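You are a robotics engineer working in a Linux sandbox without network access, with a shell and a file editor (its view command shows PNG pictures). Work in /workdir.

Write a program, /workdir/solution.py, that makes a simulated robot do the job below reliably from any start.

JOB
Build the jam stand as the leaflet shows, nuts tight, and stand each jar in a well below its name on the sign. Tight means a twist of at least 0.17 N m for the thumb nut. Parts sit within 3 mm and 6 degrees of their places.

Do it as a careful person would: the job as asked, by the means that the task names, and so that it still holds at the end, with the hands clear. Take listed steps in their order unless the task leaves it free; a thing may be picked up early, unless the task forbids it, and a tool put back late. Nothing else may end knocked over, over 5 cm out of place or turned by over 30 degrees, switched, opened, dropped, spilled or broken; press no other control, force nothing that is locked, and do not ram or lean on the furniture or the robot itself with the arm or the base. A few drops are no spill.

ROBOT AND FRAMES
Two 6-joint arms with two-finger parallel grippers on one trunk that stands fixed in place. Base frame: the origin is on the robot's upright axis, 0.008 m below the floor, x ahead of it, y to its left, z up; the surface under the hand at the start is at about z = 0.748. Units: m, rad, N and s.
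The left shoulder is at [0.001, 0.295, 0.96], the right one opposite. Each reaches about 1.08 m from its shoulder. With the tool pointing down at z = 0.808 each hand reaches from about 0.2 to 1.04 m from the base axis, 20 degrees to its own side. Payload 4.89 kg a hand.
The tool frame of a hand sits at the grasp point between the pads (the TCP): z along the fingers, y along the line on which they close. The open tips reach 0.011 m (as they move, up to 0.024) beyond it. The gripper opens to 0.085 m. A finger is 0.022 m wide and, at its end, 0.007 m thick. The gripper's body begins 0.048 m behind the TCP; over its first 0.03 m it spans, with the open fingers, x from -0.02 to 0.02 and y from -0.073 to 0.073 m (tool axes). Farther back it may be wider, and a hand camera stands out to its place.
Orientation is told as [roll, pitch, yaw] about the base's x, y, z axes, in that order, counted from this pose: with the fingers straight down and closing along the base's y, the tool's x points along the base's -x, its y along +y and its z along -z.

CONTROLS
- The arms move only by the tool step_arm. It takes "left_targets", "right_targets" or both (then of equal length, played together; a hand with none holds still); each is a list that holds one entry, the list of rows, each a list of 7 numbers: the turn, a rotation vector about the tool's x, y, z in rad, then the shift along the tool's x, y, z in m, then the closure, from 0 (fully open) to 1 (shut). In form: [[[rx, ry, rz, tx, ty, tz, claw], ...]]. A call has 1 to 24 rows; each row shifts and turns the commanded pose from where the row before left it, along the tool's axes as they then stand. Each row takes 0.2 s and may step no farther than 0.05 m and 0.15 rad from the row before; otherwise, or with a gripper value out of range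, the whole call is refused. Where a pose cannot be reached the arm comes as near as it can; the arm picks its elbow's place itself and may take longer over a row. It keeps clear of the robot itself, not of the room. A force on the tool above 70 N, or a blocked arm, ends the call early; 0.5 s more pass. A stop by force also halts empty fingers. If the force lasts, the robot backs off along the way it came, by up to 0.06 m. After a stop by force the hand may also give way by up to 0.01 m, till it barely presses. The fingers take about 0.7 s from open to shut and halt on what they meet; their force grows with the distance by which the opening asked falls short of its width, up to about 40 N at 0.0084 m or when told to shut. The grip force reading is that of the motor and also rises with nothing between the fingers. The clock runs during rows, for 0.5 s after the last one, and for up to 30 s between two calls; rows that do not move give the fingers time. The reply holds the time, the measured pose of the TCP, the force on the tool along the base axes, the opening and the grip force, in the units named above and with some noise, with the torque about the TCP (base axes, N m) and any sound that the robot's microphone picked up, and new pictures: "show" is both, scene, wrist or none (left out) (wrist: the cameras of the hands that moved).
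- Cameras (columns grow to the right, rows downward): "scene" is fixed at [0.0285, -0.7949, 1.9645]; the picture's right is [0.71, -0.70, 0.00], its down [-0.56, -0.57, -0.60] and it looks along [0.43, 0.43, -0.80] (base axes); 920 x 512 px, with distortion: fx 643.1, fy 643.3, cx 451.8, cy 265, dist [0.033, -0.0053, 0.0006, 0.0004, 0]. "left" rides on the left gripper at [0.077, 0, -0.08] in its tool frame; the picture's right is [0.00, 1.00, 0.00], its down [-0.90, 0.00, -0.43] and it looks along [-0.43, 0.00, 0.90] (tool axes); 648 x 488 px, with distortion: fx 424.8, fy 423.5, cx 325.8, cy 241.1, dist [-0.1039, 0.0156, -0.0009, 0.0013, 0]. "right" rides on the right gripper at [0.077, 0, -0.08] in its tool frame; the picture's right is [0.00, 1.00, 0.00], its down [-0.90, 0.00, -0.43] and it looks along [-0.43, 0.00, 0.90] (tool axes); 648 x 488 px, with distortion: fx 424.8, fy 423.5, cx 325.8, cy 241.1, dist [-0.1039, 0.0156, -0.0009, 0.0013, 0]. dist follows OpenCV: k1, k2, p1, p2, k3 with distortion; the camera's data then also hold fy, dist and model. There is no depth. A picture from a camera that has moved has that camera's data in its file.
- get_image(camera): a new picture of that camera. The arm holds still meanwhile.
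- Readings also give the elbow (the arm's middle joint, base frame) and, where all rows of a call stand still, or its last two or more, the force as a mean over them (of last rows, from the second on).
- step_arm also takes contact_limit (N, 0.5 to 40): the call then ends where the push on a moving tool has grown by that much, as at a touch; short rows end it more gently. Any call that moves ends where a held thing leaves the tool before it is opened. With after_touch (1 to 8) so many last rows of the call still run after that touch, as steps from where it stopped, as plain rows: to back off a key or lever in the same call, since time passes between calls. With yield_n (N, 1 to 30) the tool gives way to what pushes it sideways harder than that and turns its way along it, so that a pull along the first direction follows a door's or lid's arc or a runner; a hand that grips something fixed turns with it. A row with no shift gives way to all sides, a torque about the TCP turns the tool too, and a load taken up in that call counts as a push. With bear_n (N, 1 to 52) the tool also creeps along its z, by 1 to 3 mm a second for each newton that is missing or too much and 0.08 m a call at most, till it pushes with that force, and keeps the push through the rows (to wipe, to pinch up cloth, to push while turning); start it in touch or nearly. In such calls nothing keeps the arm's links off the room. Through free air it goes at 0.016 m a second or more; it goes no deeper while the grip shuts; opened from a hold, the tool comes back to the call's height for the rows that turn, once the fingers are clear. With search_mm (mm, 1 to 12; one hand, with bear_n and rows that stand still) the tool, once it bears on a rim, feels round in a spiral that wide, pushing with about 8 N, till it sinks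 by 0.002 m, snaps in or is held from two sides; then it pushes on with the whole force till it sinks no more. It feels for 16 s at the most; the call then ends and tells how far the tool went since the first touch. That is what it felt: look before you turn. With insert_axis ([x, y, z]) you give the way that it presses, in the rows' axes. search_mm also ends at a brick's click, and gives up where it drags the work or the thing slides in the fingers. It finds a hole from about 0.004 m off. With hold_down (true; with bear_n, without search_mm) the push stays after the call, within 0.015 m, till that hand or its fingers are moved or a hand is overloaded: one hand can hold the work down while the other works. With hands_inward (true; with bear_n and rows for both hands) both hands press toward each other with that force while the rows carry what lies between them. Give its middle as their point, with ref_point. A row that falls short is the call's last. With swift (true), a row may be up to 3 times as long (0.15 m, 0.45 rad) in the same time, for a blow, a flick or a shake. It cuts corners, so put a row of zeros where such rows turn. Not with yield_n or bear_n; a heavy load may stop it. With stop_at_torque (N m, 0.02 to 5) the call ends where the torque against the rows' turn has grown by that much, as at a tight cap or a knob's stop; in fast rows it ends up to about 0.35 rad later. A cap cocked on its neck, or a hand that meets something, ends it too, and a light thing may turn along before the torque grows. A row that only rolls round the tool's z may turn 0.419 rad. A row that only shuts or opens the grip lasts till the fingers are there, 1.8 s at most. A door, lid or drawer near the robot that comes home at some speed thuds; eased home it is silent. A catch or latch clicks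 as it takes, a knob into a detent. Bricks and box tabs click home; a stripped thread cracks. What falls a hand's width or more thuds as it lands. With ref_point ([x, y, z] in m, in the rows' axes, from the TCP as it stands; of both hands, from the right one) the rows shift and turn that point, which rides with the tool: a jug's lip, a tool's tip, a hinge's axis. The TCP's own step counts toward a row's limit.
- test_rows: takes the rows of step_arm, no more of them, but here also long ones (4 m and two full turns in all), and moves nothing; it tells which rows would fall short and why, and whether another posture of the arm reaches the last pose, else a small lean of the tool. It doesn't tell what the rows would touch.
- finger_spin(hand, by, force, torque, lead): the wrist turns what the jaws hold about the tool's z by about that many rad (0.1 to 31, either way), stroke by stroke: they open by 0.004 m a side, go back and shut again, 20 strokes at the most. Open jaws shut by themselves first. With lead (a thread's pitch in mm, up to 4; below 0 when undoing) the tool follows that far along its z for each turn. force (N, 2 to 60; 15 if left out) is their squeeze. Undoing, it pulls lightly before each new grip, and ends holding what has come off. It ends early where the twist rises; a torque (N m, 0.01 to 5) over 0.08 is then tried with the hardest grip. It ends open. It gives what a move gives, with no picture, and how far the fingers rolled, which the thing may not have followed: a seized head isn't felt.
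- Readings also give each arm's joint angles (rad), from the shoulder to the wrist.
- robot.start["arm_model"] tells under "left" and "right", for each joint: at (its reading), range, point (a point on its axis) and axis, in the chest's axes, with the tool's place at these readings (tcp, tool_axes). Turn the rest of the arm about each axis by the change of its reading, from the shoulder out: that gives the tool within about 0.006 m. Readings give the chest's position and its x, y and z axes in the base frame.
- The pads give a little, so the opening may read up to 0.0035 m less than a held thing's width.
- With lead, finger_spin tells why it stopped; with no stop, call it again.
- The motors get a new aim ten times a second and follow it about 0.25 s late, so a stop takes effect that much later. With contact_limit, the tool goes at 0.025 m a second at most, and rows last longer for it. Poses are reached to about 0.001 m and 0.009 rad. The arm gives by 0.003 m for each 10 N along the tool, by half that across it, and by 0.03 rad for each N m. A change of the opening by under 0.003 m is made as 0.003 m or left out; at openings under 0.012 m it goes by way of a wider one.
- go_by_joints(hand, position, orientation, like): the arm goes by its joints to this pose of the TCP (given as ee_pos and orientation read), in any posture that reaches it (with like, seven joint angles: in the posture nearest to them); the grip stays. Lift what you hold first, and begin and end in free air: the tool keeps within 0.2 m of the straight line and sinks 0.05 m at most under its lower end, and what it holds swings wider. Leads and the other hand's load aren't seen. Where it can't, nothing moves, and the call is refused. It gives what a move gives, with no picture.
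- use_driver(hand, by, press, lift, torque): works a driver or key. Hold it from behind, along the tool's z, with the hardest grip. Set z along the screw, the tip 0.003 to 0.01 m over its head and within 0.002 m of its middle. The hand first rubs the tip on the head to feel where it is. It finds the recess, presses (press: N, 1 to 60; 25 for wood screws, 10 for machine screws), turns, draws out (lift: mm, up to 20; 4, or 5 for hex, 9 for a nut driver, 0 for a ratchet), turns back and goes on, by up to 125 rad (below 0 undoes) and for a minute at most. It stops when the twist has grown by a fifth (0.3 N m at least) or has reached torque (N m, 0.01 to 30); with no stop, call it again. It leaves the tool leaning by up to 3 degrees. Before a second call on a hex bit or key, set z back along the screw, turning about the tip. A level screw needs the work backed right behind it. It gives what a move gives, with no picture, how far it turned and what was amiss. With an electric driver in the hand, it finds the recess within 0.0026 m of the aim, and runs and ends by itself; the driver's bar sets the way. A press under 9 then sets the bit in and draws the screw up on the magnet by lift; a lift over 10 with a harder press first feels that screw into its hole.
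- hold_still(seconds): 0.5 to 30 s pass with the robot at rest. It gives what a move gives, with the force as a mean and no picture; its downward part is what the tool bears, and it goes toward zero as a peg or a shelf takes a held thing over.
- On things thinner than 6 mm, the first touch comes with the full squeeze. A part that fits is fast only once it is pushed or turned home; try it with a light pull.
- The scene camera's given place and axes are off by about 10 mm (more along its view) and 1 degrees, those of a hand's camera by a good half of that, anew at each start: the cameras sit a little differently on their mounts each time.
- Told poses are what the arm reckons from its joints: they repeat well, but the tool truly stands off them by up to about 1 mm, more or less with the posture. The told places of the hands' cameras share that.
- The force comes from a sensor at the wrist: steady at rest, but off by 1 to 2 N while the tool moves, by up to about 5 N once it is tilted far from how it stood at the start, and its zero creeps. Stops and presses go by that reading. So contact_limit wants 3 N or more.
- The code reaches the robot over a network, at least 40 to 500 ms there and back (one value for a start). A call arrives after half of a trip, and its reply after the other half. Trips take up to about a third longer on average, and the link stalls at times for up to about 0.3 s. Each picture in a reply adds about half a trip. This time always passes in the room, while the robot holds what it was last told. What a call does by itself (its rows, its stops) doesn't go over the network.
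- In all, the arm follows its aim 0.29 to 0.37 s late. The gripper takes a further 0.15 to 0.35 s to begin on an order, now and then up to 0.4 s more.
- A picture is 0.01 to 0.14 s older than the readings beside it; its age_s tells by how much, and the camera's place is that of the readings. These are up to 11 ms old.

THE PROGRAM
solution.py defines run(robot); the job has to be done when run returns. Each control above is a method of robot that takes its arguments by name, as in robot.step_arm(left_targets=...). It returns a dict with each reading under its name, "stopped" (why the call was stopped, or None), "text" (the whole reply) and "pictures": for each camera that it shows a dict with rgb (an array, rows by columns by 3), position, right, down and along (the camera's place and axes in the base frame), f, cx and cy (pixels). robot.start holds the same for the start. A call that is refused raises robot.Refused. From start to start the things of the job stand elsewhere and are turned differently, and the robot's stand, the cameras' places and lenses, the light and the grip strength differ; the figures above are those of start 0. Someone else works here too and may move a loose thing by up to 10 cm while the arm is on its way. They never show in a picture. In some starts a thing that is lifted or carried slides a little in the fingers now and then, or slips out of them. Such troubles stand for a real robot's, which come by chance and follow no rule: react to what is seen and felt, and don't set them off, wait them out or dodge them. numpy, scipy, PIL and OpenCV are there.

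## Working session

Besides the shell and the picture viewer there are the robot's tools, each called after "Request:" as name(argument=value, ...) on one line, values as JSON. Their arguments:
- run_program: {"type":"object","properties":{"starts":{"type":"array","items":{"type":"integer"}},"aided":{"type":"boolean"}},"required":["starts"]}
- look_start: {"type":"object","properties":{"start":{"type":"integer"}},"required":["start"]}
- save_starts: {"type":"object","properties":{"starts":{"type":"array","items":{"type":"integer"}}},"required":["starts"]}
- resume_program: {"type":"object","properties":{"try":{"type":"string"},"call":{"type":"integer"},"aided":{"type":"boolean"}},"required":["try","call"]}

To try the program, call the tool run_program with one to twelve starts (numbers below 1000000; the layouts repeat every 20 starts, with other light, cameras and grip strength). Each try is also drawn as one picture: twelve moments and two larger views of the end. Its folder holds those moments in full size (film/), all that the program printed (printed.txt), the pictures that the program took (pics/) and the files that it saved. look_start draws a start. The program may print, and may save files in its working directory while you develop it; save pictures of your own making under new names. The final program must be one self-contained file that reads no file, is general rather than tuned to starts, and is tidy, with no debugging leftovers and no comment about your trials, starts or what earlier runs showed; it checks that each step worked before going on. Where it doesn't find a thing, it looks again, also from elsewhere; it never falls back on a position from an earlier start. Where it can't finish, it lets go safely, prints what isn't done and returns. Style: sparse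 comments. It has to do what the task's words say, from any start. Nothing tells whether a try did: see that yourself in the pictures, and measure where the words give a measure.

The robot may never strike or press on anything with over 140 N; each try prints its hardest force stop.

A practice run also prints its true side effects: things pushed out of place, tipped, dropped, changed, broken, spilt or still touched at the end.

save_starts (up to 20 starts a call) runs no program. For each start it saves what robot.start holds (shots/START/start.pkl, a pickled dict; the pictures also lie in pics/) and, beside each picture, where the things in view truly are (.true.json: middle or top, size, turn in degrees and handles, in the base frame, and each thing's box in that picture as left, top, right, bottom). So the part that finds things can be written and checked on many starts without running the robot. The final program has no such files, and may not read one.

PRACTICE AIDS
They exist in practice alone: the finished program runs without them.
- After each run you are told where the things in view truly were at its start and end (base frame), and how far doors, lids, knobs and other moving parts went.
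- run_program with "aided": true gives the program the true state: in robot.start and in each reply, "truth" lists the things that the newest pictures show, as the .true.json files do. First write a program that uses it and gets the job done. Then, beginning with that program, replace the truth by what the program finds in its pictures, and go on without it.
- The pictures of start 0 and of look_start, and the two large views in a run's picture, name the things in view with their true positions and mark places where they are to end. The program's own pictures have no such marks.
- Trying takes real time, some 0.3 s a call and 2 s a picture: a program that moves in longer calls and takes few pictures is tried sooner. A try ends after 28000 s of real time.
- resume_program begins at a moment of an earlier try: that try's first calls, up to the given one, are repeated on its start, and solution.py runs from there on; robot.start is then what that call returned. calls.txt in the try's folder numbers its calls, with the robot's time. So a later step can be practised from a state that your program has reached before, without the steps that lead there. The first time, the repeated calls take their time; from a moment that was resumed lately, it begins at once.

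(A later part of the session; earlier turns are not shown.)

```bash
cd /workdir && cat src/a_geom.py src/b_shapes.py src/bb_body.py
```

```text
"""Builds the jam stand in the leaflet's order and stands the jars below their names."""
import itertools
from functools import partial

import cv2
import numpy as np
from scipy import ndimage
from scipy.spatial import KDTree
from scipy.spatial.transform import Rotation

MM = 0.001
DEG = np.pi / 180
UP = np.array([0.0, 0.0, 1.0])
HANDS = ("left", "right")


# ---------------------------------------------------------------- poses

def pose(position=(0, 0, 0), turn=(0, 0, 0)):
    """A 4 x 4 pose from a position and a rotation vector or matrix."""
    T = np.eye(4)
    turn = np.asarray(turn, float)
    T[:3, :3] = turn if turn.ndim == 2 else cv2.Rodrigues(turn)[0]
    T[:3, 3] = position
    return T


def inverse(T):
    return pose(-T[:3, :3].T @ T[:3, 3], T[:3, :3].T)


def apply(T, points):
    return np.asarray(points, float) @ T[:3, :3].T + T[:3, 3]


def shifted(T, by):
    return pose(T[:3, 3] + by, T[:3, :3])


def yawed(angle):
    return pose(turn=(0, 0, angle))


def pitched(angle):
    return pose(turn=(0, angle, 0))


def turn_of(T):
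    return Rotation.from_matrix(T[:3, :3]).as_rotvec()


def yaw_of(T):
    return np.arctan2(T[1, 0], T[0, 0])


def wrap(angle):
    return (angle + np.pi) % (2 * np.pi) - np.pi


def norm(v):
    return np.linalg.norm(v, axis=-1)


def unit(v):
    return v / np.maximum(norm(v), 1e-12)[..., None]


def swing(a, b):
    """The smallest rotation vector that takes direction a to direction b."""
    axis = np.cross(a, b)
    return unit(axis) * np.arctan2(norm(axis), a @ b)


TOOL_DOWN = pose(turn=np.diag([-1.0, 1.0, -1.0]))
CAMERA_MOUNT = pose((0.077, 0, -0.08), np.array([[0, 1, 0], [-0.9028, 0, -0.43], [-0.43, 0, 0.9028]]).T)


def viewpoint(target, distance, heading, slant):
    """The tool pose whose camera sees the target along a heading, slanted from the vertical."""
    T = yawed(heading) @ pitched(25.5 * DEG - slant) @ TOOL_DOWN
    camera = T @ CAMERA_MOUNT
    return shifted(T, np.asarray(target) - distance * camera[:3, 2] - camera[:3, 3])


# ---------------------------------------------------------------- shapes of the parts (mm)

SPAN = 130.0                    # from the stand's middle to each cheek
SLOT = (90.6, 6.7, 12.0)        # half length, half width, depth
STEPS = (50.0, 100.0)           # heights of a cheek's two treads
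STUDS = (-55.0, 21.0)
STUD = (3.0, 22.0)              # radius, length
RISERS = (-14.0, 62.0)
NOTCH = (76.0, 4.6, 15.0)       # a cheek's notches: from its middle, half width, depth
HALVING = (6.7, 12.0)           # the notches of rail and sign: half width, depth
WELLS = (81.0, 27.0, -27.0, -81.0)
WELL = (22.1, 8.0)              # radius, depth
HOLE = 3.6
NUT = (12.4, 16.0, 3.25)         # radius, height, bore radius
JAR = (21.5, 48.0)              # radius, height
JAMS = ("strawberry", "apricot", "gooseberry", "blackberry")


class Shape:
    """A solid made of boxes and upright cylinders, with points along its edges."""

    def __init__(self, colour):
        self.colour = colour
        self.boxes, self.drums, self.rims, self.flanks = [], [], [], []

    def line(self, a, b, face1, face2, width1, width2, hollow=False):
        a, b = np.asarray(a, float), np.asarray(b, float)
        length = norm(b - a)
        count = int(max(2, min(length / 3, 6 + length / 12)))
        for t in np.linspace(2.5, length - 2.5, count):
            self.rims.append([*(a + t * unit(b - a)), *unit(b - a), *face1, *face2, width1, width2, hollow])

    def plate(self, cuts, lows, highs, thickness):
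        """A plate in the x-z plane, made of upright strips side by side."""
        strips = list(zip(cuts, cuts[1:], lows, highs))
        self.boxes += [[(x0, -thickness / 2, lo), (x1, thickness / 2, hi)] for x0, x1, lo, hi in strips]
        outline = [(x, 0, lo) for x0, x1, lo, _ in strips for x in (x0, x1)]
        outline += [(x, 0, hi) for x0, x1, _, hi in strips[::-1] for x in (x1, x0)]
        corners = np.array([p for p in outline if outline.count(p) == 1], float)
        sides = np.roll(corners, -1, 0) - corners
        y = np.array([0.0, 1.0, 0.0])
        faces = np.cross(y, unit(sides))
        for i, p in enumerate(corners):
            for out in (y, -y):
                start = p + out * thickness / 2
                self.line(start, start + sides[i], out, faces[i], min(highs) - min(lows), thickness)
            self.line(p - y * thickness / 2, p + y * thickness / 2, faces[i - 1], faces[i],
                      norm(sides[i - 1]), norm(sides[i]), hollow=sides[i] @ faces[i - 1] > 0)
        return self

    def circle(self, x, y, z, radius, top_width, wall_height, count, inward=False, under=False):
        for angle in (np.arange(count) + 0.5) * 2 * np.pi / count:
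            out = np.array([np.cos(angle), np.sin(angle), 0])
            self.rims.append([*((x, y, z) + radius * out), *np.cross(UP, out), *(-UP if under else UP),
                              *(-out if inward else out), top_width, wall_height, False])
        return self

    def drum(self, x, y, radius, low, high, outline=()):
        self.drums.append((x, y, radius, low, high))
        self.flanks += [(x, y, z, radius) for z in outline]
        return self

    def finish(self):
        self.boxes = np.array(self.boxes, float).reshape(-1, 2, 3) * MM
        self.drums = np.array(self.drums, float).reshape(-1, 5) * MM
        self.flanks = np.array(self.flanks, float).reshape(-1, 4) * MM
        self.rims = np.array(self.rims, float)
        self.rims[:, [0, 1, 2, 12, 13]] *= MM
        self.high = self.rims[:, :3].max(0)
        self.low = self.high * (-1, -1, 0)
        self.middle = (self.low + self.high) / 2
        self.radius = norm(self.high - self.middle)
        self.width = 2 * self.high[1]
        self.round = len(self.boxes) == 0
        spots = np.random.default_rng(0).uniform(self.low, self.high, (4000, 3))
        lid = JAR[1] * MM - 0.009 if self.colour in JAMS else 0
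        self.core = spots[(self.distance(spots) < -0.002) & (spots[:, 2] > lid)][:120]
        return self

    def distance(self, points):
        """Signed distance of points, given in the shape's frame, from its surface."""
        result = np.full(points.shape[:-1], np.inf)
        for low, high in self.boxes:
            q = np.maximum(low - points, points - high)
            result = np.minimum(result, norm(np.maximum(q, 0)) + np.minimum(q.max(-1), 0))
        for x, y, radius, low, high in self.drums:
            q = np.stack([norm(points[..., :2] - (x, y)) - radius,
                          np.maximum(low - points[..., 2], points[..., 2] - high)], -1)
            result = np.minimum(result, norm(np.maximum(q, 0)) + np.minimum(q.max(-1), 0))
        return result

    def hides(self, eye, points, margin):
        """Which of the points lie behind the shape, grown by a margin, as seen from the eye."""
        rays = points - eye + 1e-12
        hidden = boxes_hide(self.boxes, eye, rays, margin)
        for x, y, radius, low, high in self.drums:
            off = eye[:2] - (x, y)
            a, b = (rays[:, :2] ** 2).sum(1), rays[:, :2] @ off
            square = b * b - a * (off @ off - (radius + margin) ** 2)
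            root = np.sqrt(np.maximum(square, 0))
            ends = (np.array([[low - margin], [high + margin]]) - eye[2]) / rays[:, 2]
            enter = np.maximum((-b - root) / a, ends.min(0))
            leave = np.minimum((-b + root) / a, ends.max(0))
            hidden |= (square > 0) & (enter < np.minimum(leave, 1)) & (leave > 0)
        return hidden


def boxes_hide(boxes, eye, rays, margin):
    hidden = np.zeros(len(rays), bool)
    for low, high in boxes:
        a, b = (low - margin - eye) / rays, (high + margin - eye) / rays
        enter, leave = np.minimum(a, b).max(1), np.maximum(a, b).min(1)
        hidden |= (enter < np.minimum(leave, 1)) & (leave > 0)
    return hidden


def make_shapes():
    """Each frame lies in the middle of the underside. The plinth's and a cheek's x run from front to back;
    the x of rail, shelf and sign runs along them, and the sign's names face its +y."""
    plinth = Shape("walnut").plate((-100, 100), (0,), (20,), 320)
    length, width, depth = SLOT
    for y, s in itertools.product((-SPAN, SPAN), (-1, 1)):
        plinth.line((-length, y + s * width, 20), (length, y + s * width, 20), UP, (0, -s, 0), 20, 1000)
        plinth.line((s * length, y - width, 20), (s * length, y + width, 20), UP, (-s, 0, 0), 10, 1000)

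    at, half, depth = NOTCH
    cheek = Shape("beech").plate(
        (-90, -at - half, -at + half, *RISERS, at - half, at + half, 90), (0,) * 7,
        (STEPS[0], STEPS[0] - depth, STEPS[0], STEPS[1], 135, 135 - depth, 135), 12)
    for x, z in zip(STUDS, STEPS):
        cheek.drum(x, 0, STUD[0], z, z + STUD[1])

    half, depth = HALVING
    cuts = (-144, -SPAN - half, -SPAN + half, SPAN - half, SPAN + half, 144)
    rail = Shape("pine").plate(cuts, (0, depth, 0, depth, 0), (26,) * 5, 8)
    sign = Shape("blue").plate(cuts, (0, depth, 0, depth, 0), (85,) * 5, 8)

    shelf = Shape("beech").plate((-150, 150), (0,), (14,), 58)
    for x in WELLS:
        shelf.circle(x, 0, 14, WELL[0], 7, 1000, 24, inward=True)
    for x in (-SPAN, SPAN):
        shelf.circle(x, 0, 14, HOLE, 15, 1000, 12, inward=True)

    radius, height, bore = NUT
    nut = Shape("brass").drum(0, 0, radius, 0, height, outline=(6, 8.5, 11, 13.5))
    nut.circle(0, 0, height, radius, 9, height, 28).circle(0, 0, height, bore, 9, 1000, 12, inward=True)
    nut.circle(0, 0, 4.8, radius, 9, height, 12, under=True)

    shapes = dict(plinth=plinth, cheek=cheek, rail=rail, sign=sign, shelf=shelf, nut=nut)
    radius, height = JAR
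    for jam in JAMS:
        jar = Shape(jam).drum(0, 0, radius, 0, height, outline=(4, 7, 28, 30, 41, 43, 45))
        jar.circle(0, 0, height - 0.3, radius - 0.5, 40, 10, 36)
        shapes[jam] = jar.circle(0, 0, 1, radius - 0.5, 40, 8, 16, under=True)
    shapes["cheek rack"] = Shape("pine").plate((-60, 60), (0,), (21,), 40)
    shapes["sign rack"] = Shape("pine").plate((-60, 60), (0,), (15,), 70)
    return {kind: shape.finish() for kind, shape in shapes.items()}


SHAPES = make_shapes()


class Part:
    def __init__(self, kind, T):
        self.kind, self.shape, self.T = kind, SHAPES[kind], T

    @property
    def middle(self):
        return apply(self.T, self.shape.middle)

    def distance(self, points):
        return self.shape.distance(apply(inverse(self.T), points))


# ---------------------------------------------------------------- the robot's own body

SIDE = dict(left=1, right=-1)
OPEN = 0.085
FULL_STRETCH = 0.8135
FULL_ROLL = 169 * DEG


def tip_reach(opening):
    """How far the finger tips stand beyond the TCP; the fingers swing on links as they close."""
    return np.sqrt(0.0571 ** 2 - (opening / 2 - 0.005) ** 2) - 0.0327


def hand_spheres(opening):
    """Centres in the tool frame and radii of spheres that fill the fingers, the hand and its camera."""
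    half, tip = opening / 2 / MM, tip_reach(opening) / MM
    shut = 1 - opening / OPEN
    finger = [(x, half + 3.5, tip - 3.2, 3.8) for x in (-7.8, 0, 7.8)]
    finger += [(x, half + 10.5, tip - back, 4.7) for x in (-7, 0, 7) for back in (12, 20, 28, 36)]
    knee, hip = np.array([half + 24, tip - 52]), np.array([60 - 7 * shut, -87 + 24 * shut])
    finger += [(x, *p, 7) for x in (-7, 7) for p in (knee + (-8, 8), *np.linspace(knee, hip, 5))]
    finger += [(x, 0.5 * half + 11, -54, 10) for x in (-10, 10)]
    spheres = [(x, side * y, z, r) for x, y, z, r in finger for side in (-1, 1)]
    spheres += [(0, y, -83, 22) for y in (-25, 0, 25)] + [(0, 0, -z, 42) for z in range(120, 290, 32)]
    spheres += [(83, y, -94, 17) for y in (-10, 10)] + [(62, 0, -122, 20)]
    return np.array(spheres) * MM


class Posture:
    """How an arm stands for each of a stack of tool poses."""

    def __init__(self, hand, poses):
        self.poses, side = np.asarray(poses), SIDE[hand]
        self.shoulder = np.array([0.06, side * 0.42, 0.96])
        x, z = self.poses[..., :3, 0], self.poses[..., :3, 2]
        wrist = self.poses[..., :3, 3] - 0.242 * z - self.shoulder
        self.pan = np.arctan2(wrist[..., 1], wrist[..., 0])
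        self.pan += side * np.arcsin(np.minimum(0.134 / norm(wrist[..., :2]), 1))
        self.ahead = np.stack([np.cos(self.pan), np.sin(self.pan), 0 * self.pan], -1)
        self.outward = side * np.cross(UP, self.ahead)
        self.link = side * unit(np.cross(z, self.outward))
        self.joint = wrist - 0.1 * self.link
        self.stretch = np.hypot((self.joint * self.ahead).sum(-1), self.joint[..., 2])
        self.roll = np.arctan2((x * np.cross(z, self.link)).sum(-1), -(x * self.link).sum(-1))
        self.possible = (self.stretch < FULL_STRETCH) & ((self.joint * self.ahead).sum(-1) > 0.2)
        self.possible &= (abs(self.roll) < FULL_ROLL) & (abs((z * self.outward).sum(-1)) < 0.8)

    def spheres(self, opening):
        """Centres and radii of spheres that fill the hand, the wrist and the forearm."""
        hand = hand_spheres(opening)
        centres = hand[:, :3] @ self.poses[..., :3, :3].swapaxes(-1, -2) + self.poses[..., None, :3, 3]
        bend = np.arccos(np.clip((self.stretch ** 2 + 0.392 ** 2 - 0.425 ** 2) / (2 * 0.392 * self.stretch), -1, 1))
        slope = (bend - np.arcsin(self.joint[..., 2] / self.stretch))[..., None]
        back = UP * np.sin(slope) - self.ahead * np.cos(slope)
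        offsets = [0.05 * self.link, -0.02 * self.link] + [d * self.outward for d in (0.05, 0.1, 0.15)]
        offsets += [0.127 * self.outward + d * back for d in np.arange(0.06, 0.4, 0.06)]
        arm = np.stack(offsets, -2) + (self.shoulder + self.joint)[..., None, :]
        return np.concatenate([centres, arm], -2), np.r_[hand[:, 3], np.full(len(offsets), 0.048)]


def within_reach(hand, T):
    """The pose, drawn toward the shoulder if the arm cannot stretch so far."""
    for _ in range(3):
        posture = Posture(hand, T)
        T = shifted(T, -posture.ahead * max(0, posture.stretch - FULL_STRETCH))
    return T


def between(hand, A, B, shares):
    """Poses on the way from A to B; the wrist rolls the way round that its stop leaves free."""
    ends = []
    for T in (A, B):
        lean, posture = swing(-UP, T[:3, 2]), Posture(hand, T)
        spin, unwound = yaw_of(pose(turn=-lean) @ T @ TOOL_DOWN), posture.pan + posture.roll
        ends.append(np.r_[T[:3, 3], lean, unwound + wrap(spin - unwound)])
    steps = ends[0] + np.outer(shares, ends[1] - ends[0])
    return [pose(step[:3], step[3:6]) @ yawed(step[6]) @ TOOL_DOWN for step in steps]


def gaps_to(parts, centres, radii, far=0.06):
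    """For each sphere the gap to the nearest of the parts, up to far."""
    flat, sizes = centres.reshape(-1, 3), np.broadcast_to(radii, centres.shape[:-1]).ravel()
    gaps = np.full(len(flat), far)
    for part in parts:
        local = apply(inverse(part.T), flat)
        near = np.ones(len(flat), bool)
        for axis in range(3):
            near &= abs(local[:, axis]) < part.shape.high[axis] + sizes + far
        gaps[near] = np.minimum(gaps[near], part.shape.distance(local[near]) - sizes[near])
    return gaps.reshape(centres.shape[:-1])
```

```bash
cd /workdir && cat src/c_vision.py
```

```text
# ---------------------------------------------------------------- pictures

COLOURS = dict(  # ranges of hue, saturation and value, with the table taken as white
    table=((-190, 190), (-1, 0.11), (0.55, 1.6)),
    walnut=((10, 30), (0.25, 0.82), (0.08, 0.76)),
    beech=((22, 38), (0.33, 0.76), (0.42, 1.50)),
    pine=((27, 78), (0.115, 0.46), (0.58, 1.50)),
    blue=((-135, -106), (0.28, 1.1), (0.08, 1.2)),
    brass=((33.5, 58), (0.5, 1.1), (0.20, 1.8)),
    strawberry=((-16, 8), (0.42, 1.1), (0.25, 1.6)),
    apricot=((18, 35), (0.60, 1.1), (0.70, 1.7)),
    gooseberry=((65, 105), (0.33, 1.1), (0.20, 1.4)),
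    blackberry=((-104, -65), (0.26, 1.1), (0.08, 1.2)))


class Camera:
    """What is known of a hand camera: its told mount, how it truly sits on it, and its reading of the table."""

    def __init__(self, mount):
        self.mount, self.correction, self.white = mount, np.eye(4), np.full(3, 170.0)

    def balance(self, views):
        pixels = [view.smooth[::6, ::6][view.free[::6, ::6] > 0] for view in views]
        table = np.vstack([p[p[:, 2] >= np.percentile(p[:, 2], 75)] for p in pixels])
        unclipped = table[table.max(1) <= max(248, np.percentile(table.max(1), 10))]
        self.white = np.median(unclipped / unclipped[:, 2:], 0) * np.percentile(table[:, 2], 68)


def told_pose(picture):
    axes = np.array([picture["right"], picture["down"], picture["along"]]).T
    return pose(picture["position"], Rotation.from_matrix(axes).as_matrix())


class View:
    """A hand camera's picture with the pose it was taken from."""

    def __init__(self, picture, camera, opening):
        self.camera, self.opening, self.tints = camera, opening, {}
        self.rgb = np.asarray(picture["rgb"])
        self.size = np.array(self.rgb.shape[1::-1])
        self.focal = np.array([picture["f"], picture.get("fy", picture["f"])])
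        self.centre = np.array([picture["cx"], picture["cy"]])
        self.dist = np.asarray(picture.get("dist", np.zeros(5)), float)
        self.told = told_pose(picture)
        self.T = self.told @ camera.correction
        self.smooth = cv2.GaussianBlur(self.rgb.astype(np.float32), (0, 0), 0.6)
        self.free = self.mask_fingers()

    @property
    def eye(self):
        return self.T[:3, 3]

    def pixels(self, local):
        depth = np.maximum(local[..., 2], 1e-4)
        x, y = np.clip(local[..., 0] / depth, -1.5, 1.5), np.clip(local[..., 1] / depth, -1.5, 1.5)
        k1, k2, p1, p2, k3 = self.dist
        r2 = x * x + y * y
        gain = 1 + r2 * (k1 + r2 * (k2 + r2 * k3))
        bent = np.stack([x * gain + 2 * p1 * x * y + p2 * (r2 + 2 * x * x),
                         y * gain + 2 * p2 * x * y + p1 * (r2 + 2 * y * y)], -1)
        return bent * self.focal + self.centre

    def project(self, points):
        return self.pixels(apply(inverse(self.T), points))

    def hsv(self):
        hsv = cv2.cvtColor(self.smooth / self.camera.white.astype(np.float32), cv2.COLOR_RGB2HSV)
        hsv[..., 0] = (hsv[..., 0] + 180) % 360 - 180
        return hsv

    def tint(self, colour):
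        """How well each pixel matches a colour, from 0 to 255."""
        if colour not in self.tints:
            low, high = np.array(COLOURS[colour], np.float32).T
            hsv = self.hsv()
            inside = np.minimum(hsv - low, high - hsv) / np.float32([4, 0.08, 0.14])
            self.tints[colour] = (255 * np.clip(0.5 + inside.min(2), 0, 1)).astype(np.uint8)
        return self.tints[colour]

    def mask_fingers(self):
        """1 where the picture shows the room, 0 on the hand's own fingers and on the border."""
        free = np.zeros(self.rgb.shape[:2], np.uint8)
        free[3:-3, 3:-3] = 1
        from_tool = inverse(self.camera.mount @ self.camera.correction)
        half, tip = self.opening / 2, tip_reach(self.opening) - 0.0015
        pieces = (((0, 0), (0.0075, 0), (0, 0.038), (0.0075, 0.038)),
                  ((0.007, 0.005), (0.015, 0.005), (0.004, 0.038), (0.018, 0.038)),
                  ((0, 0.038), (0.019, 0.036), (0.04, 0.044), (0.04, 0.07), (-0.4 * half, 0.07)))
        for side, piece in itertools.product((-1, 1), pieces):
            corners = [(x, side * (half + out), tip - back) for out, back in piece for x in (-0.0115, 0.0115)]
            outline = cv2.convexHull(self.pixels(apply(from_tool, corners)).round().astype(np.int32))
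            cv2.fillConvexPoly(free, outline, 0)
        near = cv2.erode(free, np.ones((61, 61), np.uint8), borderValue=1) == 0
        near[:self.size[1] // 2] = False
        grey = (self.smooth.max(2) < 60) & (np.ptp(self.smooth, axis=2) < 12)
        free[near & (cv2.morphologyEx(grey.astype(np.uint8), cv2.MORPH_OPEN, np.ones((7, 7))) > 0)] = 0
        return cv2.erode(free, np.ones((7, 7), np.uint8))

    def mask_spheres(self, centres, radii):
        local = apply(inverse(self.T), centres)
        for at, point, radius in zip(self.pixels(local), local, radii):
            if point[2] > 0.7 * norm(point[:2]):
                cv2.circle(self.free, at.round().astype(int), int(self.focal[0] * (radius + 0.003) / point[2]), 0, -1)


def sample(image, pixels, method=cv2.INTER_LINEAR):
    """The image's values at an array of pixel places; zero outside it."""
    flat = pixels.astype(np.float32).reshape(len(pixels), -1, 2)
    return cv2.remap(image, flat, None, method).reshape(pixels.shape[:-1] + image.shape[2:])


class Edges:
    """The points of a part's edges that one view shows, and the picture's contrast across each.
    By colour, only the outline counts, and only the step from the part's own colour to another."""

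    STEP = 0.5

    def __init__(self, part, view, scene, reach, by_colour):
        self.part, self.view = part, view
        shape = part.shape
        eye = apply(inverse(part.T), view.eye)
        rims = shape.rims
        toward = eye - rims[:, :3]
        scale = view.focal[0] / (toward ** 2).sum(1)
        wide1 = (toward * rims[:, 6:9]).sum(1) * rims[:, 12] * scale
        wide2 = (toward * rims[:, 9:12]).sum(1) * rims[:, 13] * scale
        outline = ((wide1 > 0) != (wide2 > 0)) & (rims[:, 14] == 0)
        keep = outline & (rims[:, 13] < 1) if by_colour else outline | (np.minimum(wide1, wide2) > 4)
        points, along, outline = rims[keep, :3], rims[keep, 3:6], outline[keep]
        outward = rims[keep, 6:9] + rims[keep, 9:12]
        self.index = np.flatnonzero(keep)
        for side in (-1, 1):
            out = side * unit(np.cross(UP, eye - shape.flanks[:, :3]))
            points = np.vstack([points, shape.flanks[:, :3] + shape.flanks[:, 3:] * out])
            along, outward = np.vstack([along, 0 * out + UP]), np.vstack([outward, out])
            outline = np.r_[outline, np.ones(len(out), bool)]
            self.index = np.r_[self.index, -1 - np.arange(len(out))]
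        world = apply(part.T, points)
        at = view.project(world)
        keep = ((at > 4) & (at < view.size - 5)).all(1)
        if keep.any():
            keep &= sample(view.free, at, cv2.INTER_NEAREST) > 0
            keep &= ~shape.hides(eye, points, -0.0008 if shape.round else -0.0002)
            keep &= ~hidden(world + 0.004 * unit(view.eye - world), part, view, scene)
        self.count = int(keep.sum())
        if not self.count:
            return
        self.index = self.index[keep]
        self.points, self.outline, self.at, world = points[keep], outline[keep], at[keep], world[keep]
        turn = part.T[:3, :3].T * 1e-4
        tangent = unit(view.project(world + along[keep] @ turn) - self.at)
        self.normal = tangent[:, ::-1] * (1, -1)
        lean = view.project(world + outward[keep] @ turn) - self.at
        self.normal *= np.where((lean * self.normal).sum(1) < 0, -1, 1)[:, None]
        self.slope = np.stack([((view.project(world + 1e-4 * axis) - self.at) * self.normal).sum(1) / 1e-4
                               for axis in np.eye(3)], 1)
        half = int(np.ceil(min(60, 3 + reach * np.median(norm(self.slope))) / self.STEP)) + 2
        offsets = np.arange(-half, half + 1) * self.STEP
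        line = self.at[:, None] + offsets[:, None] * self.normal[:, None]
        image = view.tint(shape.colour) if by_colour else view.smooth
        profile = np.mean([sample(image, line + t * tangent[:, None]) for t in (-1.5, 0, 1.5)], 0)
        if by_colour:
            rise = np.maximum(-ndimage.gaussian_filter1d(profile, 4, axis=1, order=1)[:, 2:-2] / 12, 0.001)
        else:
            rise = norm(profile[:, 4:] - profile[:, :-4]) / np.sqrt(profile.mean((1, 2)) + 20)[:, None]
        free = sample(view.free, line, cv2.INTER_NEAREST)
        self.contrast = rise * free[:, 4:] * free[:, :-4]
        self.offsets, self.line = offsets[2:-2], line[:, 2:-2]

    def shift(self):
        """How far each point has moved across its edge, in pixels, since the contrast was read."""
        return ((self.view.project(apply(self.part.T, self.points)) - self.at) * self.normal).sum(1)

    def match(self, spread):
        """For each point the way to the picture's edge, in pixels, and how clear that edge is (0 to 1)."""
        c, shift = self.contrast, self.shift()
        peak = (c[:, 1:-1] >= c[:, :-2]) & (c[:, 1:-1] > c[:, 2:]) & (c[:, :-2] > 0) & (c[:, 2:] > 0)
        clear = c[:, 1:-1] ** 2 / (c[:, 1:-1] ** 2 + 1.0) * peak
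        near = np.exp(-0.5 * ((self.offsets[1:-1] - shift[:, None]) / spread) ** 2)
        i, k = np.arange(self.count), (clear * near).argmax(1)
        before, top, after = c[i, k], c[i, k + 1], c[i, k + 2]
        fine = 0.5 * (after - before) / np.maximum(2 * top - before - after, 1e-6)
        return self.offsets[k + 1] + np.clip(fine, -0.5, 0.5) * self.STEP - shift, clear[i, k]


def hidden(points, part, view, scene):
    """Which of a part's points the other parts hide from a view."""
    result = np.zeros(len(points), bool)
    for other in scene:
        if other is not part and may_hide(other, part, view.eye):
            back = inverse(other.T)
            result |= other.shape.hides(apply(back, view.eye), apply(back, points), 0.0007)
    return result


def may_hide(other, part, eye):
    a, b = other.middle - eye, part.middle - eye
    if norm(a) - other.shape.radius > norm(b) + part.shape.radius:
        return False
    cones = sum(np.arcsin(min(1, p.shape.radius / norm(d))) for p, d in ((other, a), (part, b)))
    return np.arccos(np.clip(unit(a) @ unit(b), -1, 1)) < cones


class Freedom:
    """Parts or views that a fit may move as one, with the expected size of the move (mm, degrees).
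    Without a frame, each member moves in its own."""

    def __init__(self, members, shift, turn, frame=None):
        self.members, self.frame = list(members), frame
        self.sigma = np.r_[np.broadcast_to(shift, 3) * MM, np.broadcast_to(turn, 3) * DEG]
        self.spent = np.zeros(6)

    def effect(self, edges):
        """Pixels by which the edge points move for one sigma of each of the six moves."""
        sign = (edges.part in self.members) - (edges.view in self.members)
        if not sign:
            return None
        F = self.frame if self.frame is not None else edges.part.T if sign > 0 else edges.view.T
        lever = apply(edges.part.T, edges.points) - F[:3, 3]
        return sign * np.c_[edges.slope @ F[:3, :3], np.cross(lever, edges.slope) @ F[:3, :3]] * self.sigma

    def move(self, sigmas):
        self.spent += sigmas
        D = pose(*(sigmas * self.sigma).reshape(2, 3))
        for member in self.members:
            member.T = member.T @ D if self.frame is None else self.frame @ D @ inverse(self.frame) @ member.T


def read_edges(parts, views, scene, reach, by_colour=False):
    found = (Edges(part, view, scene, reach, by_colour) for part in parts for view in views)
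    return [edges for edges in found if edges.count >= 4]


def fit(parts, views, freedoms, scene, rounds=(1.5, 0.5), by_colour=False):
    """Moves the freedoms till the parts' edges lie on those in the views. Rounds give the errors expected, in mm."""
    size = 6 * len(freedoms)
    for error in rounds:
        groups = read_edges(parts, views, scene, 2.5 * error * MM, by_colour)
        for share in (1, 0.6, 0.3):
            H, g = np.eye(size), -np.concatenate([f.spent for f in freedoms])
            for edges in groups:
                spread = 1.0 + share * error * MM * np.median(norm(edges.slope))
                miss, clear = edges.match(spread)
                weight = clear / (1 + (miss / (0.5 * spread)) ** 2) ** 2 / spread
                effects = [(i, f.effect(edges)) for i, f in enumerate(freedoms)]
                effects = [(i, J) for i, J in effects if J is not None]
                if effects:
                    J = np.hstack([J for _, J in effects])
                    index = np.concatenate([np.arange(6 * i, 6 * i + 6) for i, _ in effects])
                    H[np.ix_(index, index)] += J.T @ (J * weight[:, None])
                    g[index] += J.T @ (weight * miss)
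            for freedom, step in zip(freedoms, np.linalg.solve(H, g).reshape(-1, 6)):
                freedom.move(step)


def search(parts, views, freedom, scene, reach):
    """A wide search for the move of one freedom that lays most edge points on edges; reach in mm."""
    groups = read_edges(parts, views, scene, reach * MM)
    if not groups:
        return
    rng = np.random.default_rng(0)
    effects = [freedom.effect(edges) / Edges.STEP for edges in groups]
    J = np.vstack(effects) * Edges.STEP
    moves = np.vstack([np.zeros(6), rng.normal(size=(1500, 6))])
    for blur in (3.0, 2.0, 1.5, 1.0, 0.7):
        score = -0.002 * len(J) * (moves ** 2).sum(1)
        for edges, effect in zip(groups, effects):
            table = ndimage.gaussian_filter1d(likelihood(edges), blur / Edges.STEP, axis=1, mode="constant")
            table = np.pad(table * np.hypot(1, blur / 1.5), ((0, 0), (1, 1)))
            index = np.clip((moves @ effect.T + table.shape[1] / 2).astype(int), 0, table.shape[1] - 1)
            score += table[np.arange(edges.count), index].sum(1)
        best = moves[np.argsort(-score)[:30]]
        scatter = np.linalg.cholesky(np.linalg.inv(J.T @ J / len(J) / (0.8 * blur) ** 2 + 3 * np.eye(6)))
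        moves = np.vstack([best, np.repeat(best, 25, 0) + rng.normal(size=(750, 6)) @ scatter.T])
    freedom.move(best[0])


def likelihood(edges):
    return edges.contrast ** 2 / (edges.contrast ** 2 + 2.0)


def agreement(part, views, scene):
    """The share of the part's outline that lies on edges in the views, and the number of points seen."""
    hits, count = 0.0, 0
    for edges in read_edges([part], views, scene, 0):
        miss, clear = edges.match(1.5)
        hits += ((np.abs(miss) < 1.5) & (clear > 0.25) & edges.outline).sum()
        count += edges.outline.sum()
    return hits / max(count, 1), count
```

```bash
cd /workdir && cat src/d_find.py
```

```text
# ---------------------------------------------------------------- finding parts

CELL = 0.003
WORKSPACE = np.array([(0.25, -0.9), (1.3, -0.9), (1.3, 0.95), (0.25, 0.95)])
UPRIGHT = np.eye(4)
LEVELS = dict(plinth=(10,), cheek=(45, 92, 128), rail=(23,), sign=(50, 78), shelf=(8,), nut=(10,))


def grid(area, z, cell=CELL):
    x, y = (np.arange(low, high, cell) for low, high in area.T)
    return np.stack(np.broadcast_arrays(x[:, None], y, z), -1)


def depth_in(region, points):
    """How far points lie inside a convex outline that runs anticlockwise."""
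    inward = unit(np.roll(region, -1, 0) - region)[:, ::-1] * (-1, 1)
    return (points[..., :2] @ inward.T - (region * inward).sum(1)).min(-1)


def occupancy(views, images, points):
    """For each point the mean of the images, over the views that show it, and the number of those."""
    total, count = np.zeros((2,) + points.shape[:-1], np.float32)
    for view, image in zip(views, images):
        at = view.project(points)
        seen = sample(view.free, at, cv2.INTER_NEAREST)
        total += seen * sample(image, at)
        count += seen
    return (total / 255 + 0.03) / (count + 0.1), count


def guesses(kind, views, region, floor, rest):
    """The likeliest poses of a part that rests on a floor, from level cuts through its colour in the views."""
    shape, area = SHAPES[kind], np.array([region.min(0), region.max(0)])
    area = area + shape.radius * np.array([[-1], [1]])
    images = [view.tint(shape.colour) for view in views]
    levels = MM * np.array(LEVELS.get(kind, (43,))) if rest is UPRIGHT else apply(rest, [shape.middle])[:, 2]
    cuts = [occupancy(views, images, grid(area, floor + z))[0] ** 2 for z in levels]
    half = CELL * np.ceil((shape.radius + 0.02) / CELL)
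    patch = np.array([(-half, -half), (half + 1e-6, half + 1e-6)])
    steps = 1 if shape.round and rest is UPRIGHT else 2 * int(np.pi * shape.radius / 0.006)
    yaws = np.linspace(-np.pi / 2, 1.5 * np.pi, steps, endpoint=False)
    if rest is UPRIGHT and kind != "cheek":
        yaws = yaws[:(steps + 1) // 2]
    best, best_yaw = np.zeros((2,) + cuts[0].shape, np.float32)
    for yaw in yaws:
        score = 0
        for z, cut in zip(levels, cuts):
            distance = Part(kind, yawed(yaw) @ rest).distance(grid(patch, z))
            inside, ring = distance < 0, (distance > 0.006) & (distance < 0.016)
            score += cv2.filter2D(cut, -1, inside / inside.sum() - 0.7 * ring / ring.sum()) / len(cuts)
        best_yaw[score > best] = yaw
        best = np.maximum(best, score)
    places = grid(area, floor)
    best[depth_in(region, places) < 0] = 0
    while best.max() > 0.08:
        index = np.unravel_index(best.argmax(), best.shape)
        T = pose(places[index]) @ yawed(best_yaw[index])
        yield Part(kind, T @ rest)
        best[(np.abs(apply(inverse(T), places)) < 0.008 + 0.2 * shape.high).all(-1)] = 0


def resting(parts, shift, rise, turn):
    """The freedom of parts that slide and turn on a level surface."""
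    return Freedom(parts, (shift, shift, rise), (0, 0, turn), pose(parts[0].middle))


def colour_share(part, views, scene):
    """The share of the part's inside that shows its colour in the views."""
    points, values = apply(part.T, part.shape.core), [np.zeros(1)]
    for view in views:
        at = view.project(points)
        seen = (sample(view.free, at, cv2.INTER_NEAREST) > 0) & ~hidden(points, part, view, scene)
        values.append(sample(view.tint(part.shape.colour), at)[seen] / 255)
    return np.concatenate(values).mean()


def evidence(part, views, scene):
    """How well the views bear out that the part is where it is thought to be, from 0 to 1."""
    share, count = agreement(part, views, scene)
    return share * min(1, count / 16) * min(1, colour_share(part, views, scene) / 0.7)


def coverage(part, views):
    points = apply(part.T, part.shape.core)
    return np.max([sample(view.free, view.project(points), cv2.INTER_NEAREST) for view in views], 0).mean()


def settle(part, views, scene, rise=2):
    """Lays a resting part, known to within a few mm, on its edges in the views, and returns the evidence for it."""
    start, results = part.T, []
    for by_colour in (False, True):
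        part.T = start
        if by_colour:
            fit([part], views, [resting([part], 8, rise, 4)], scene, (8, 4, 2), by_colour)
        search([part], views, resting([part], 3, rise, 1.5), scene, 10)
        fit([part], views, [resting([part], 3, rise, 2)], scene)
        results.append((evidence(part, views, scene), part.T))
        if results[-1][0] > 0.8:
            break
    score, part.T = max(results, key=lambda result: result[0])
    return score


def overlaps(a, b):
    return max((p.distance(apply(q.T, q.shape.core)) < 0).mean() for p, q in ((a, b), (b, a))) > 0.1


def find(kind, number, views, scene, region, floor, rest=UPRIGHT, tries=30):
    """Up to so many parts of a kind that are not yet in the scene."""
    scene, found, fair = [other for other in scene if "rack" not in other.kind], [], []

    def vacant(part):
        return len(found) < number and not any(overlaps(part, other) for other in scene + found)

    for part in itertools.islice(guesses(kind, views, region, floor, rest), tries):
        if vacant(part):
            score = settle(part, views, scene + found) * min(1, coverage(part, views) / 0.7)
            note('  find', kind, part.middle, round(score, 2))
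            if score > 0.5 and vacant(part):
                (found if score > 0.7 else fair).append(part)
    for part in sorted(fair, key=lambda part: -evidence(part, views, scene + found)):
        if vacant(part):
            found.append(part)
    return found


def table_outline(views, floor):
    places = grid(WORKSPACE[::2], floor, 0.01)
    bare = occupancy(views, [view.tint("table") for view in views], places)[0] > 0.7
    labels = ndimage.label(ndimage.binary_opening(bare, iterations=2))[0]
    sizes = np.bincount(labels.ravel())
    large = (labels > 0) & (sizes[labels] > 0.1 * sizes[1:].max())
    return cv2.convexHull(places[large][:, :2].astype(np.float32))[:, 0].astype(float)


def calibrate(parts, views, rounds, error=3, by_colour=False, wobble=0):
    """Fits the parts' places together with the way the cameras sit on their mounts."""
    cameras = {view.camera: view for view in views}
    mounts = [Freedom([view for view in views if view.camera is camera], (5, 5, 10), 0.7) for camera in cameras]
    places = [resting([part], error, error, error / 2) for part in parts]
    wobbles = [Freedom([view], 0.4, 0.05) for view in views if wobble]
    fit(parts, views, mounts + places + wobbles, parts, rounds, by_colour)
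    for camera, view in cameras.items():
        camera.correction = inverse(view.told) @ view.T


def clutter_points(views, scene, region, floor):
    """Points in whatever else stands on the table: columns that no view shows as plain and empty."""
    images = []
    for view in views:
        hsv = view.hsv()
        busy = cv2.morphologyEx(hsv[..., 2], cv2.MORPH_GRADIENT, np.ones((5, 5))) > 0.17
        marked = ((busy | (hsv[..., 1] > 0.28)) & (view.free > 0)).astype(np.uint8)
        images.append(255 * cv2.morphologyEx(marked, cv2.MORPH_CLOSE, np.ones((45, 45))))
    area = np.array([region.min(0), region.max(0) + (0.1, 0)])
    places = np.array([grid(area, floor + z, 0.015) for z in np.arange(0, 0.27, 0.02)])
    share, count = occupancy(views, images, places)
    filled = (share > 0.88) & (count > 0)
    filled[0] &= np.min([part.distance(places[1]) for part in scene], 0) > 0.035
    filled[0] = ndimage.binary_opening(filled[0] & (depth_in(region, places[0]) > -0.2), np.ones((4, 4)))
    return np.vstack([places[np.logical_and.accumulate(filled)], np.zeros(3)])


def face_colours(part, views, scene, points, outward):
    """The median colour of each of some points on a face, over the views that look onto it; NaN if none does."""
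    points, outward = apply(part.T, np.asarray(points) * MM), part.T[:3, :3] @ outward
    colours = [np.full(points.shape, np.nan)]
    for view in views:
        at = view.project(points)
        seen = (unit(view.eye - points) @ outward > 0.3) & (sample(view.free, at, cv2.INTER_NEAREST) > 0)
        seen &= ~hidden(points, part, view, scene)
        colours.append(np.where(seen[:, None], sample(view.smooth, at) / view.camera.white, np.nan))
    return np.ma.median(np.ma.masked_invalid(colours), 0).filled(np.nan)


def shows_label(plinth, views, scene):
    """Whether the plinth's front carries the pale label; None if that side was not seen."""
    across = np.linspace(-140, 140, 57)
    points = [(-100, y, z) for z in (6, 10, 14) for y in across]
    blue = face_colours(plinth, views, scene, points, (-1, 0, 0))[:, 2].reshape(3, -1)
    middle, ends = (b[~np.isnan(b)] for b in (blue[:, abs(across) < 55], blue[:, abs(across) > 80]))
    if min(len(middle), len(ends)) < 10:
        return None
    note('  label', np.percentile(middle, 75) / np.percentile(ends, 75))
    return np.percentile(middle, 75) > 1.22 * np.percentile(ends, 75)


def read_sign(sign, views, scene):
    """The jams in the order of the wells, from the colours of their name plates; None if they don't show."""
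    points = [(x + dx, 4, z) for x in WELLS for dx in np.linspace(-22, 22, 9) for z in np.linspace(50, 76, 8)]
    rgb = np.nan_to_num(face_colours(sign, views, scene, points, (0, 1, 0))).astype(np.float32)
    hue, saturation, _ = cv2.split(cv2.cvtColor(rgb.reshape(4, -1, 3), cv2.COLOR_RGB2HSV))
    votes = {jam: ((abs(wrap((hue - np.mean(COLOURS[jam][0])) * DEG)) < 17 * DEG) & (saturation > 0.25)).mean(1)
             for jam in JAMS}
    order = max(itertools.permutations(JAMS), key=lambda jams: sum(votes[jam][i] for i, jam in enumerate(jams)))
    note('  sign', order, np.array([votes[j] for j in order]).round(2).tolist())
    return order if sum(votes[jam][i] > 0.12 for i, jam in enumerate(order)) >= 3 else None
```

```bash
cd /workdir && cat src/e_arm.py src/f_room.py
```

```text
# ---------------------------------------------------------------- moving an arm

class Trouble(Exception):
    """A step did not go as planned; it may be tried again."""


class Arm:
    def __init__(self, robot, hand):
        self.robot, self.hand, self.side, self.reply = robot, hand, SIDE[hand], robot.start
        self.camera = Camera(inverse(self.T) @ told_pose(robot.start["pictures"][hand]))
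        self.home = pose((0.45, self.side * 0.6, 1.1)) @ TOOL_DOWN
        self.claw = 0.0
        self.load = self.grip = None

    def read(self, name):
        return np.array(self.reply[f"{self.hand}_{name}"], float)

    @property
    def T(self):
        return pose(self.read("ee_pos"), Rotation.from_euler("xyz", self.read("orientation")).as_matrix()) @ TOOL_DOWN

    @property
    def opening(self):
        return float(self.read("opening"))

    def accept(self, reply):
        """Takes in a reply's readings, and notices when the load has gone."""
        self.reply = reply
        if self.load:
            self.load.T = self.T @ inverse(self.grip)
            if self.opening < self.load.shape.width - 0.0048:
                kind, self.load = self.load.kind, None
                raise Trouble(f"the {kind} is not in the fingers")
        return reply["stopped"]

    def play(self, poses, rest=1, **options):
        """Runs one row for each pose; returns why the arm was stopped, if it was."""
        poses = [self.T, *poses]
        steps = [inverse(A) @ B for A, B in zip(poses, poses[1:])] + [np.eye(4)] * rest
        rows = [[*map(float, turn_of(step)), *map(float, step[:3, 3]), self.claw] for step in steps]
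        for first in range(0, len(rows), 24):
            if self.accept(self.robot.step_arm(**{f"{self.hand}_targets": [rows[first:first + 24]]}, **options)):
                break
        return self.reply["stopped"]

    def line(self, A, B, step=0.04):
        """Poses from A to B, one a row, that set off and arrive gently."""
        rough = between(self.hand, A, B, (0, 0.1))
        turn = 10 * norm(turn_of(inverse(rough[0]) @ rough[1]))
        count = int(np.ceil(max(norm(B[:3, 3] - A[:3, 3]) / step, turn / 0.125, 0.1)))
        shares = np.cumsum(np.r_[0.4, np.ones(count - 1), 0.45, 0.15]) / count if count > 1 else (1,)
        return [within_reach(self.hand, T) for T in between(self.hand, A, B, shares)]

    def slide(self, T, step=0.02, **options):
        return self.play(self.line(self.T, T, step), **options)

    def feel(self, T, limit=4, step=0.004):
        """Goes slowly in a straight line and stops at a touch."""
        return self.slide(T, step, contact_limit=limit)

    def set_fingers(self, opening):
        self.claw = float(np.clip(1 - opening / OPEN, 0, 1))
        self.play([], rest=2)

    def look(self):
        picture = self.robot.get_image(camera=self.hand)["pictures"][self.hand]
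        return View(picture, self.camera, self.opening)

    def spheres(self):
        return Posture(self.hand, self.T).spheres(self.opening)


# ---------------------------------------------------------------- the room: what is where, and ways through it

KIT = dict(plinth=1, shelf=2, strawberry=2, gooseberry=2, blackberry=2, cheek=2, sign=1, rail=1, apricot=2, nut=4)
RACKED = ("cheek", "sign", "rail")
HALF_TURN = yawed(np.pi)


class Room:
    def __init__(self, robot):
        self.arms = [Arm(robot, hand) for hand in HANDS]
        self.floor, self.table = 0.745, WORKSPACE
        self.stand, self.loose, self.racks = {}, [], []
        self.clutter = KDTree(np.zeros((1, 3)))

    @property
    def scene(self):
        return [*self.stand.values(), *self.loose, *self.racks]

    @property
    def plinth(self):
        return self.stand["plinth"]

    def other(self, arm):
        return self.arms[arm is self.arms[0]]

    def gaps(self, centres, radii, without=None):
        """For each pose the least gap from its spheres to the parts or the table, and to anything else."""
        known = gaps_to([part for part in self.scene if part is not without], centres, radii)
        known = np.minimum(known, centres[..., 2] - radii - self.floor + np.where(radii < 0.005, 0.005, 0))
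        unknown = self.clutter.query(centres, distance_upper_bound=0.12)[0] - radii - 0.01
        return known.min(-1), np.minimum(unknown.min(-1), 0.06)

    def gap_to_other(self, arm, centres, radii):
        others, sizes = self.other(arm).spheres()
        large = sizes > 0.006
        return np.min([(norm(centres - c) - radii - r).min(-1) for c, r in zip(others[large], sizes[large])], 0)

    def route(self, arm, goal):
        """The poses of the lowest clear way to a goal: up, across and down. None if there is no way."""
        start, best, best_gap = arm.T, None, -np.inf
        for height in np.arange(min(start[2, 3], goal[2, 3]), max(self.floor + 0.5, start[2, 3] + 0.01), 0.025):
            A, B = (shifted(T, max(0, height - T[2, 3]) * UP) for T in (start, goal))
            across = [within_reach(arm.hand, A), *arm.line(A, B)]
            centres, radii = Posture(arm.hand, across).spheres(arm.opening)
            if arm.load:
                points = apply(inverse(arm.grip), arm.load.shape.rims[::2, :3])
                centres = np.concatenate([centres, [apply(T, points) for T in across]], 1)
                radii = np.r_[radii, 0.006 + 0.15 * norm(points)]
            known, unknown = self.gaps(centres, radii, arm.load)
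            known = min(known.min(), self.gap_to_other(arm, centres, radii).min())
            gap = min(known, 0.02 + unknown.min() / 3)
            if known > 0.005 and gap > best_gap + 0.001:
                best, best_gap = arm.line(start, A) + across[1:] + arm.line(B, goal), gap
            if best_gap > 0.025:
                break
        return best

    def travel(self, arm, goal):
        if norm(arm.T - goal).max() < 0.02 and norm(arm.T[:3, 3] - goal[:3, 3]) < 0.005:
            return
        poses = self.route(arm, goal)
        if poses is None:
            raise Trouble(f"there is no clear way for the {arm.hand} arm")
        if arm.play(poses) or norm(arm.T[:3, 3] - poses[-1][:3, 3]) > 0.015:
            note(arm.reply["text"][-500:])
            raise Trouble(f"the {arm.hand} arm was stopped on its way")

    def park(self, arm):
        self.travel(arm, arm.home)

    def observe(self, arm, target, heading, slant, distance, unlike=()):
        """A picture of a target from a clear place near the one wished for, or None."""
        options = np.array(list(itertools.product(heading + DEG * np.arange(-90, 91, 15),
                                                  np.clip(slant + DEG * np.array([-12, 0, 12, 24]), 0, 68 * DEG),
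                                                  distance * np.array([1, 1.2, 1.45]))))
        poses = np.array([viewpoint(target, d, h, s) for h, s, d in options])
        posture = Posture(arm.hand, poses)
        spheres = posture.spheres(OPEN)
        known, unknown = self.gaps(*spheres)
        cost = (((options - (heading, slant, distance)) / (25 * DEG, 15 * DEG, 0.08)) ** 2).sum(1)
        cost += 300 * np.maximum(0.04 - unknown, 0)
        sight = unit((poses @ CAMERA_MOUNT)[:, :3, 3] - target)
        for view in unlike:
            cost += 40 * np.maximum(sight @ unit(view.eye - target) - 0.8, 0)
        ray = target + sight[:, None] * np.linspace(0.1, distance, 6)[:, None]
        cost += 10 * (self.gap_to_other(arm, ray, 0.02) < 0)
        cost[~posture.possible | (posture.stretch > 0.806) | (known < 0.04) | (self.gap_to_other(arm, *spheres) < 0.06)] = np.inf
        for index in np.argsort(cost)[:4]:
            if np.isfinite(cost[index]) and self.route(arm, poses[index]):
                self.travel(arm, poses[index])
                if arm.claw:
                    arm.set_fingers(OPEN)
                view = arm.look()
                view.mask_spheres(*self.other(arm).spheres())
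                return view
        return None

    def look_round(self, arm, wishes):
        views = []
        for wish in wishes:
            views += filter(None, [self.observe(arm, *wish, unlike=views)])
        return views

    def sweep(self, slant=0.0):
        """Pictures that cover the whole table."""
        views = []
        for arm in self.arms:
            self.park(self.other(arm))
            s = arm.side
            for x, y, heading, lean in ((0.66, 0.05, 0, 14), (0.87, 0.05, -20, 28), (0.87, 0.28, 0, 28),
                                        (0.87, 0.5, 20, 28), (0.66, 0.3, 0, 14), (0.66, 0.52, 0, 14)):
                goal = viewpoint((x, s * y, self.floor), 0.52, s * heading * DEG, lean * DEG + slant)
                self.travel(arm, within_reach(arm.hand, goal))
                views.append(arm.look())
        return views

    def survey(self):
        """Finds the plinth, calibrates the cameras on it, then finds the other parts."""
        views = self.sweep()
        for arm in self.arms:
            arm.camera.balance([view for view in views if view.camera is arm.camera])
        self.table = table_outline(views, self.floor)
        plinth = next(guesses("plinth", views, self.table, self.floor, UPRIGHT), None)
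        if plinth is None:
            raise Trouble("the plinth is not to be seen")
        self.clutter = KDTree(clutter_points(views, [plinth], self.table, self.floor))
        for arm in self.arms[::-1]:
            s, facing = arm.side, yaw_of(plinth.T)
            target = apply(plinth.T, (-0.02, s * 0.1, 0.01))
            for heading, slant in ((-115, 25), (-60, 42), (0, 42), (50, 22)):
                views += self.look_round(arm, [(target, facing + s * heading * DEG, slant * DEG, 0.36)])
            self.park(arm)
        parts = [plinth]
        calibrate(parts, views, (16, 8, 4, 2), 15, by_colour=True)
        for _ in range(2):
            for arm in self.arms:
                own = [view for view in views if view.camera is arm.camera]
                search(parts, own, Freedom(own, 4, (0.4, 0.4, 0.3)), parts, 18)
            calibrate(parts, views, (2, 1))
        for view in views:
            view.free = view.mask_fingers()
        if evidence(plinth, views, parts) < 0.5:
            raise Trouble("the plinth could not be measured")
        for kind, number in list(KIT.items())[1:]:
            parts += find(kind, number, views, parts, self.table, plinth.T[2, 3] + 0.003 * (kind in RACKED))
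        calibrate(parts, views, (2, 1, 0.5))
        calibrate(parts, views, (0.7, 0.3), wobble=1)
        self.stand, self.loose, self.floor = dict(plinth=plinth), parts[1:], plinth.T[2, 3]
        self.clutter = KDTree(clutter_points(views, parts, self.table, self.floor))
        note("survey", [(p.kind, p.T[:3, 3].round(4).tolist(), round(evidence(p, views, parts), 2)) for p in parts])
        note(keep("survey", (self.table, self.floor, self.clutter.data, [(p.kind, p.T) for p in parts])))
        return views
```

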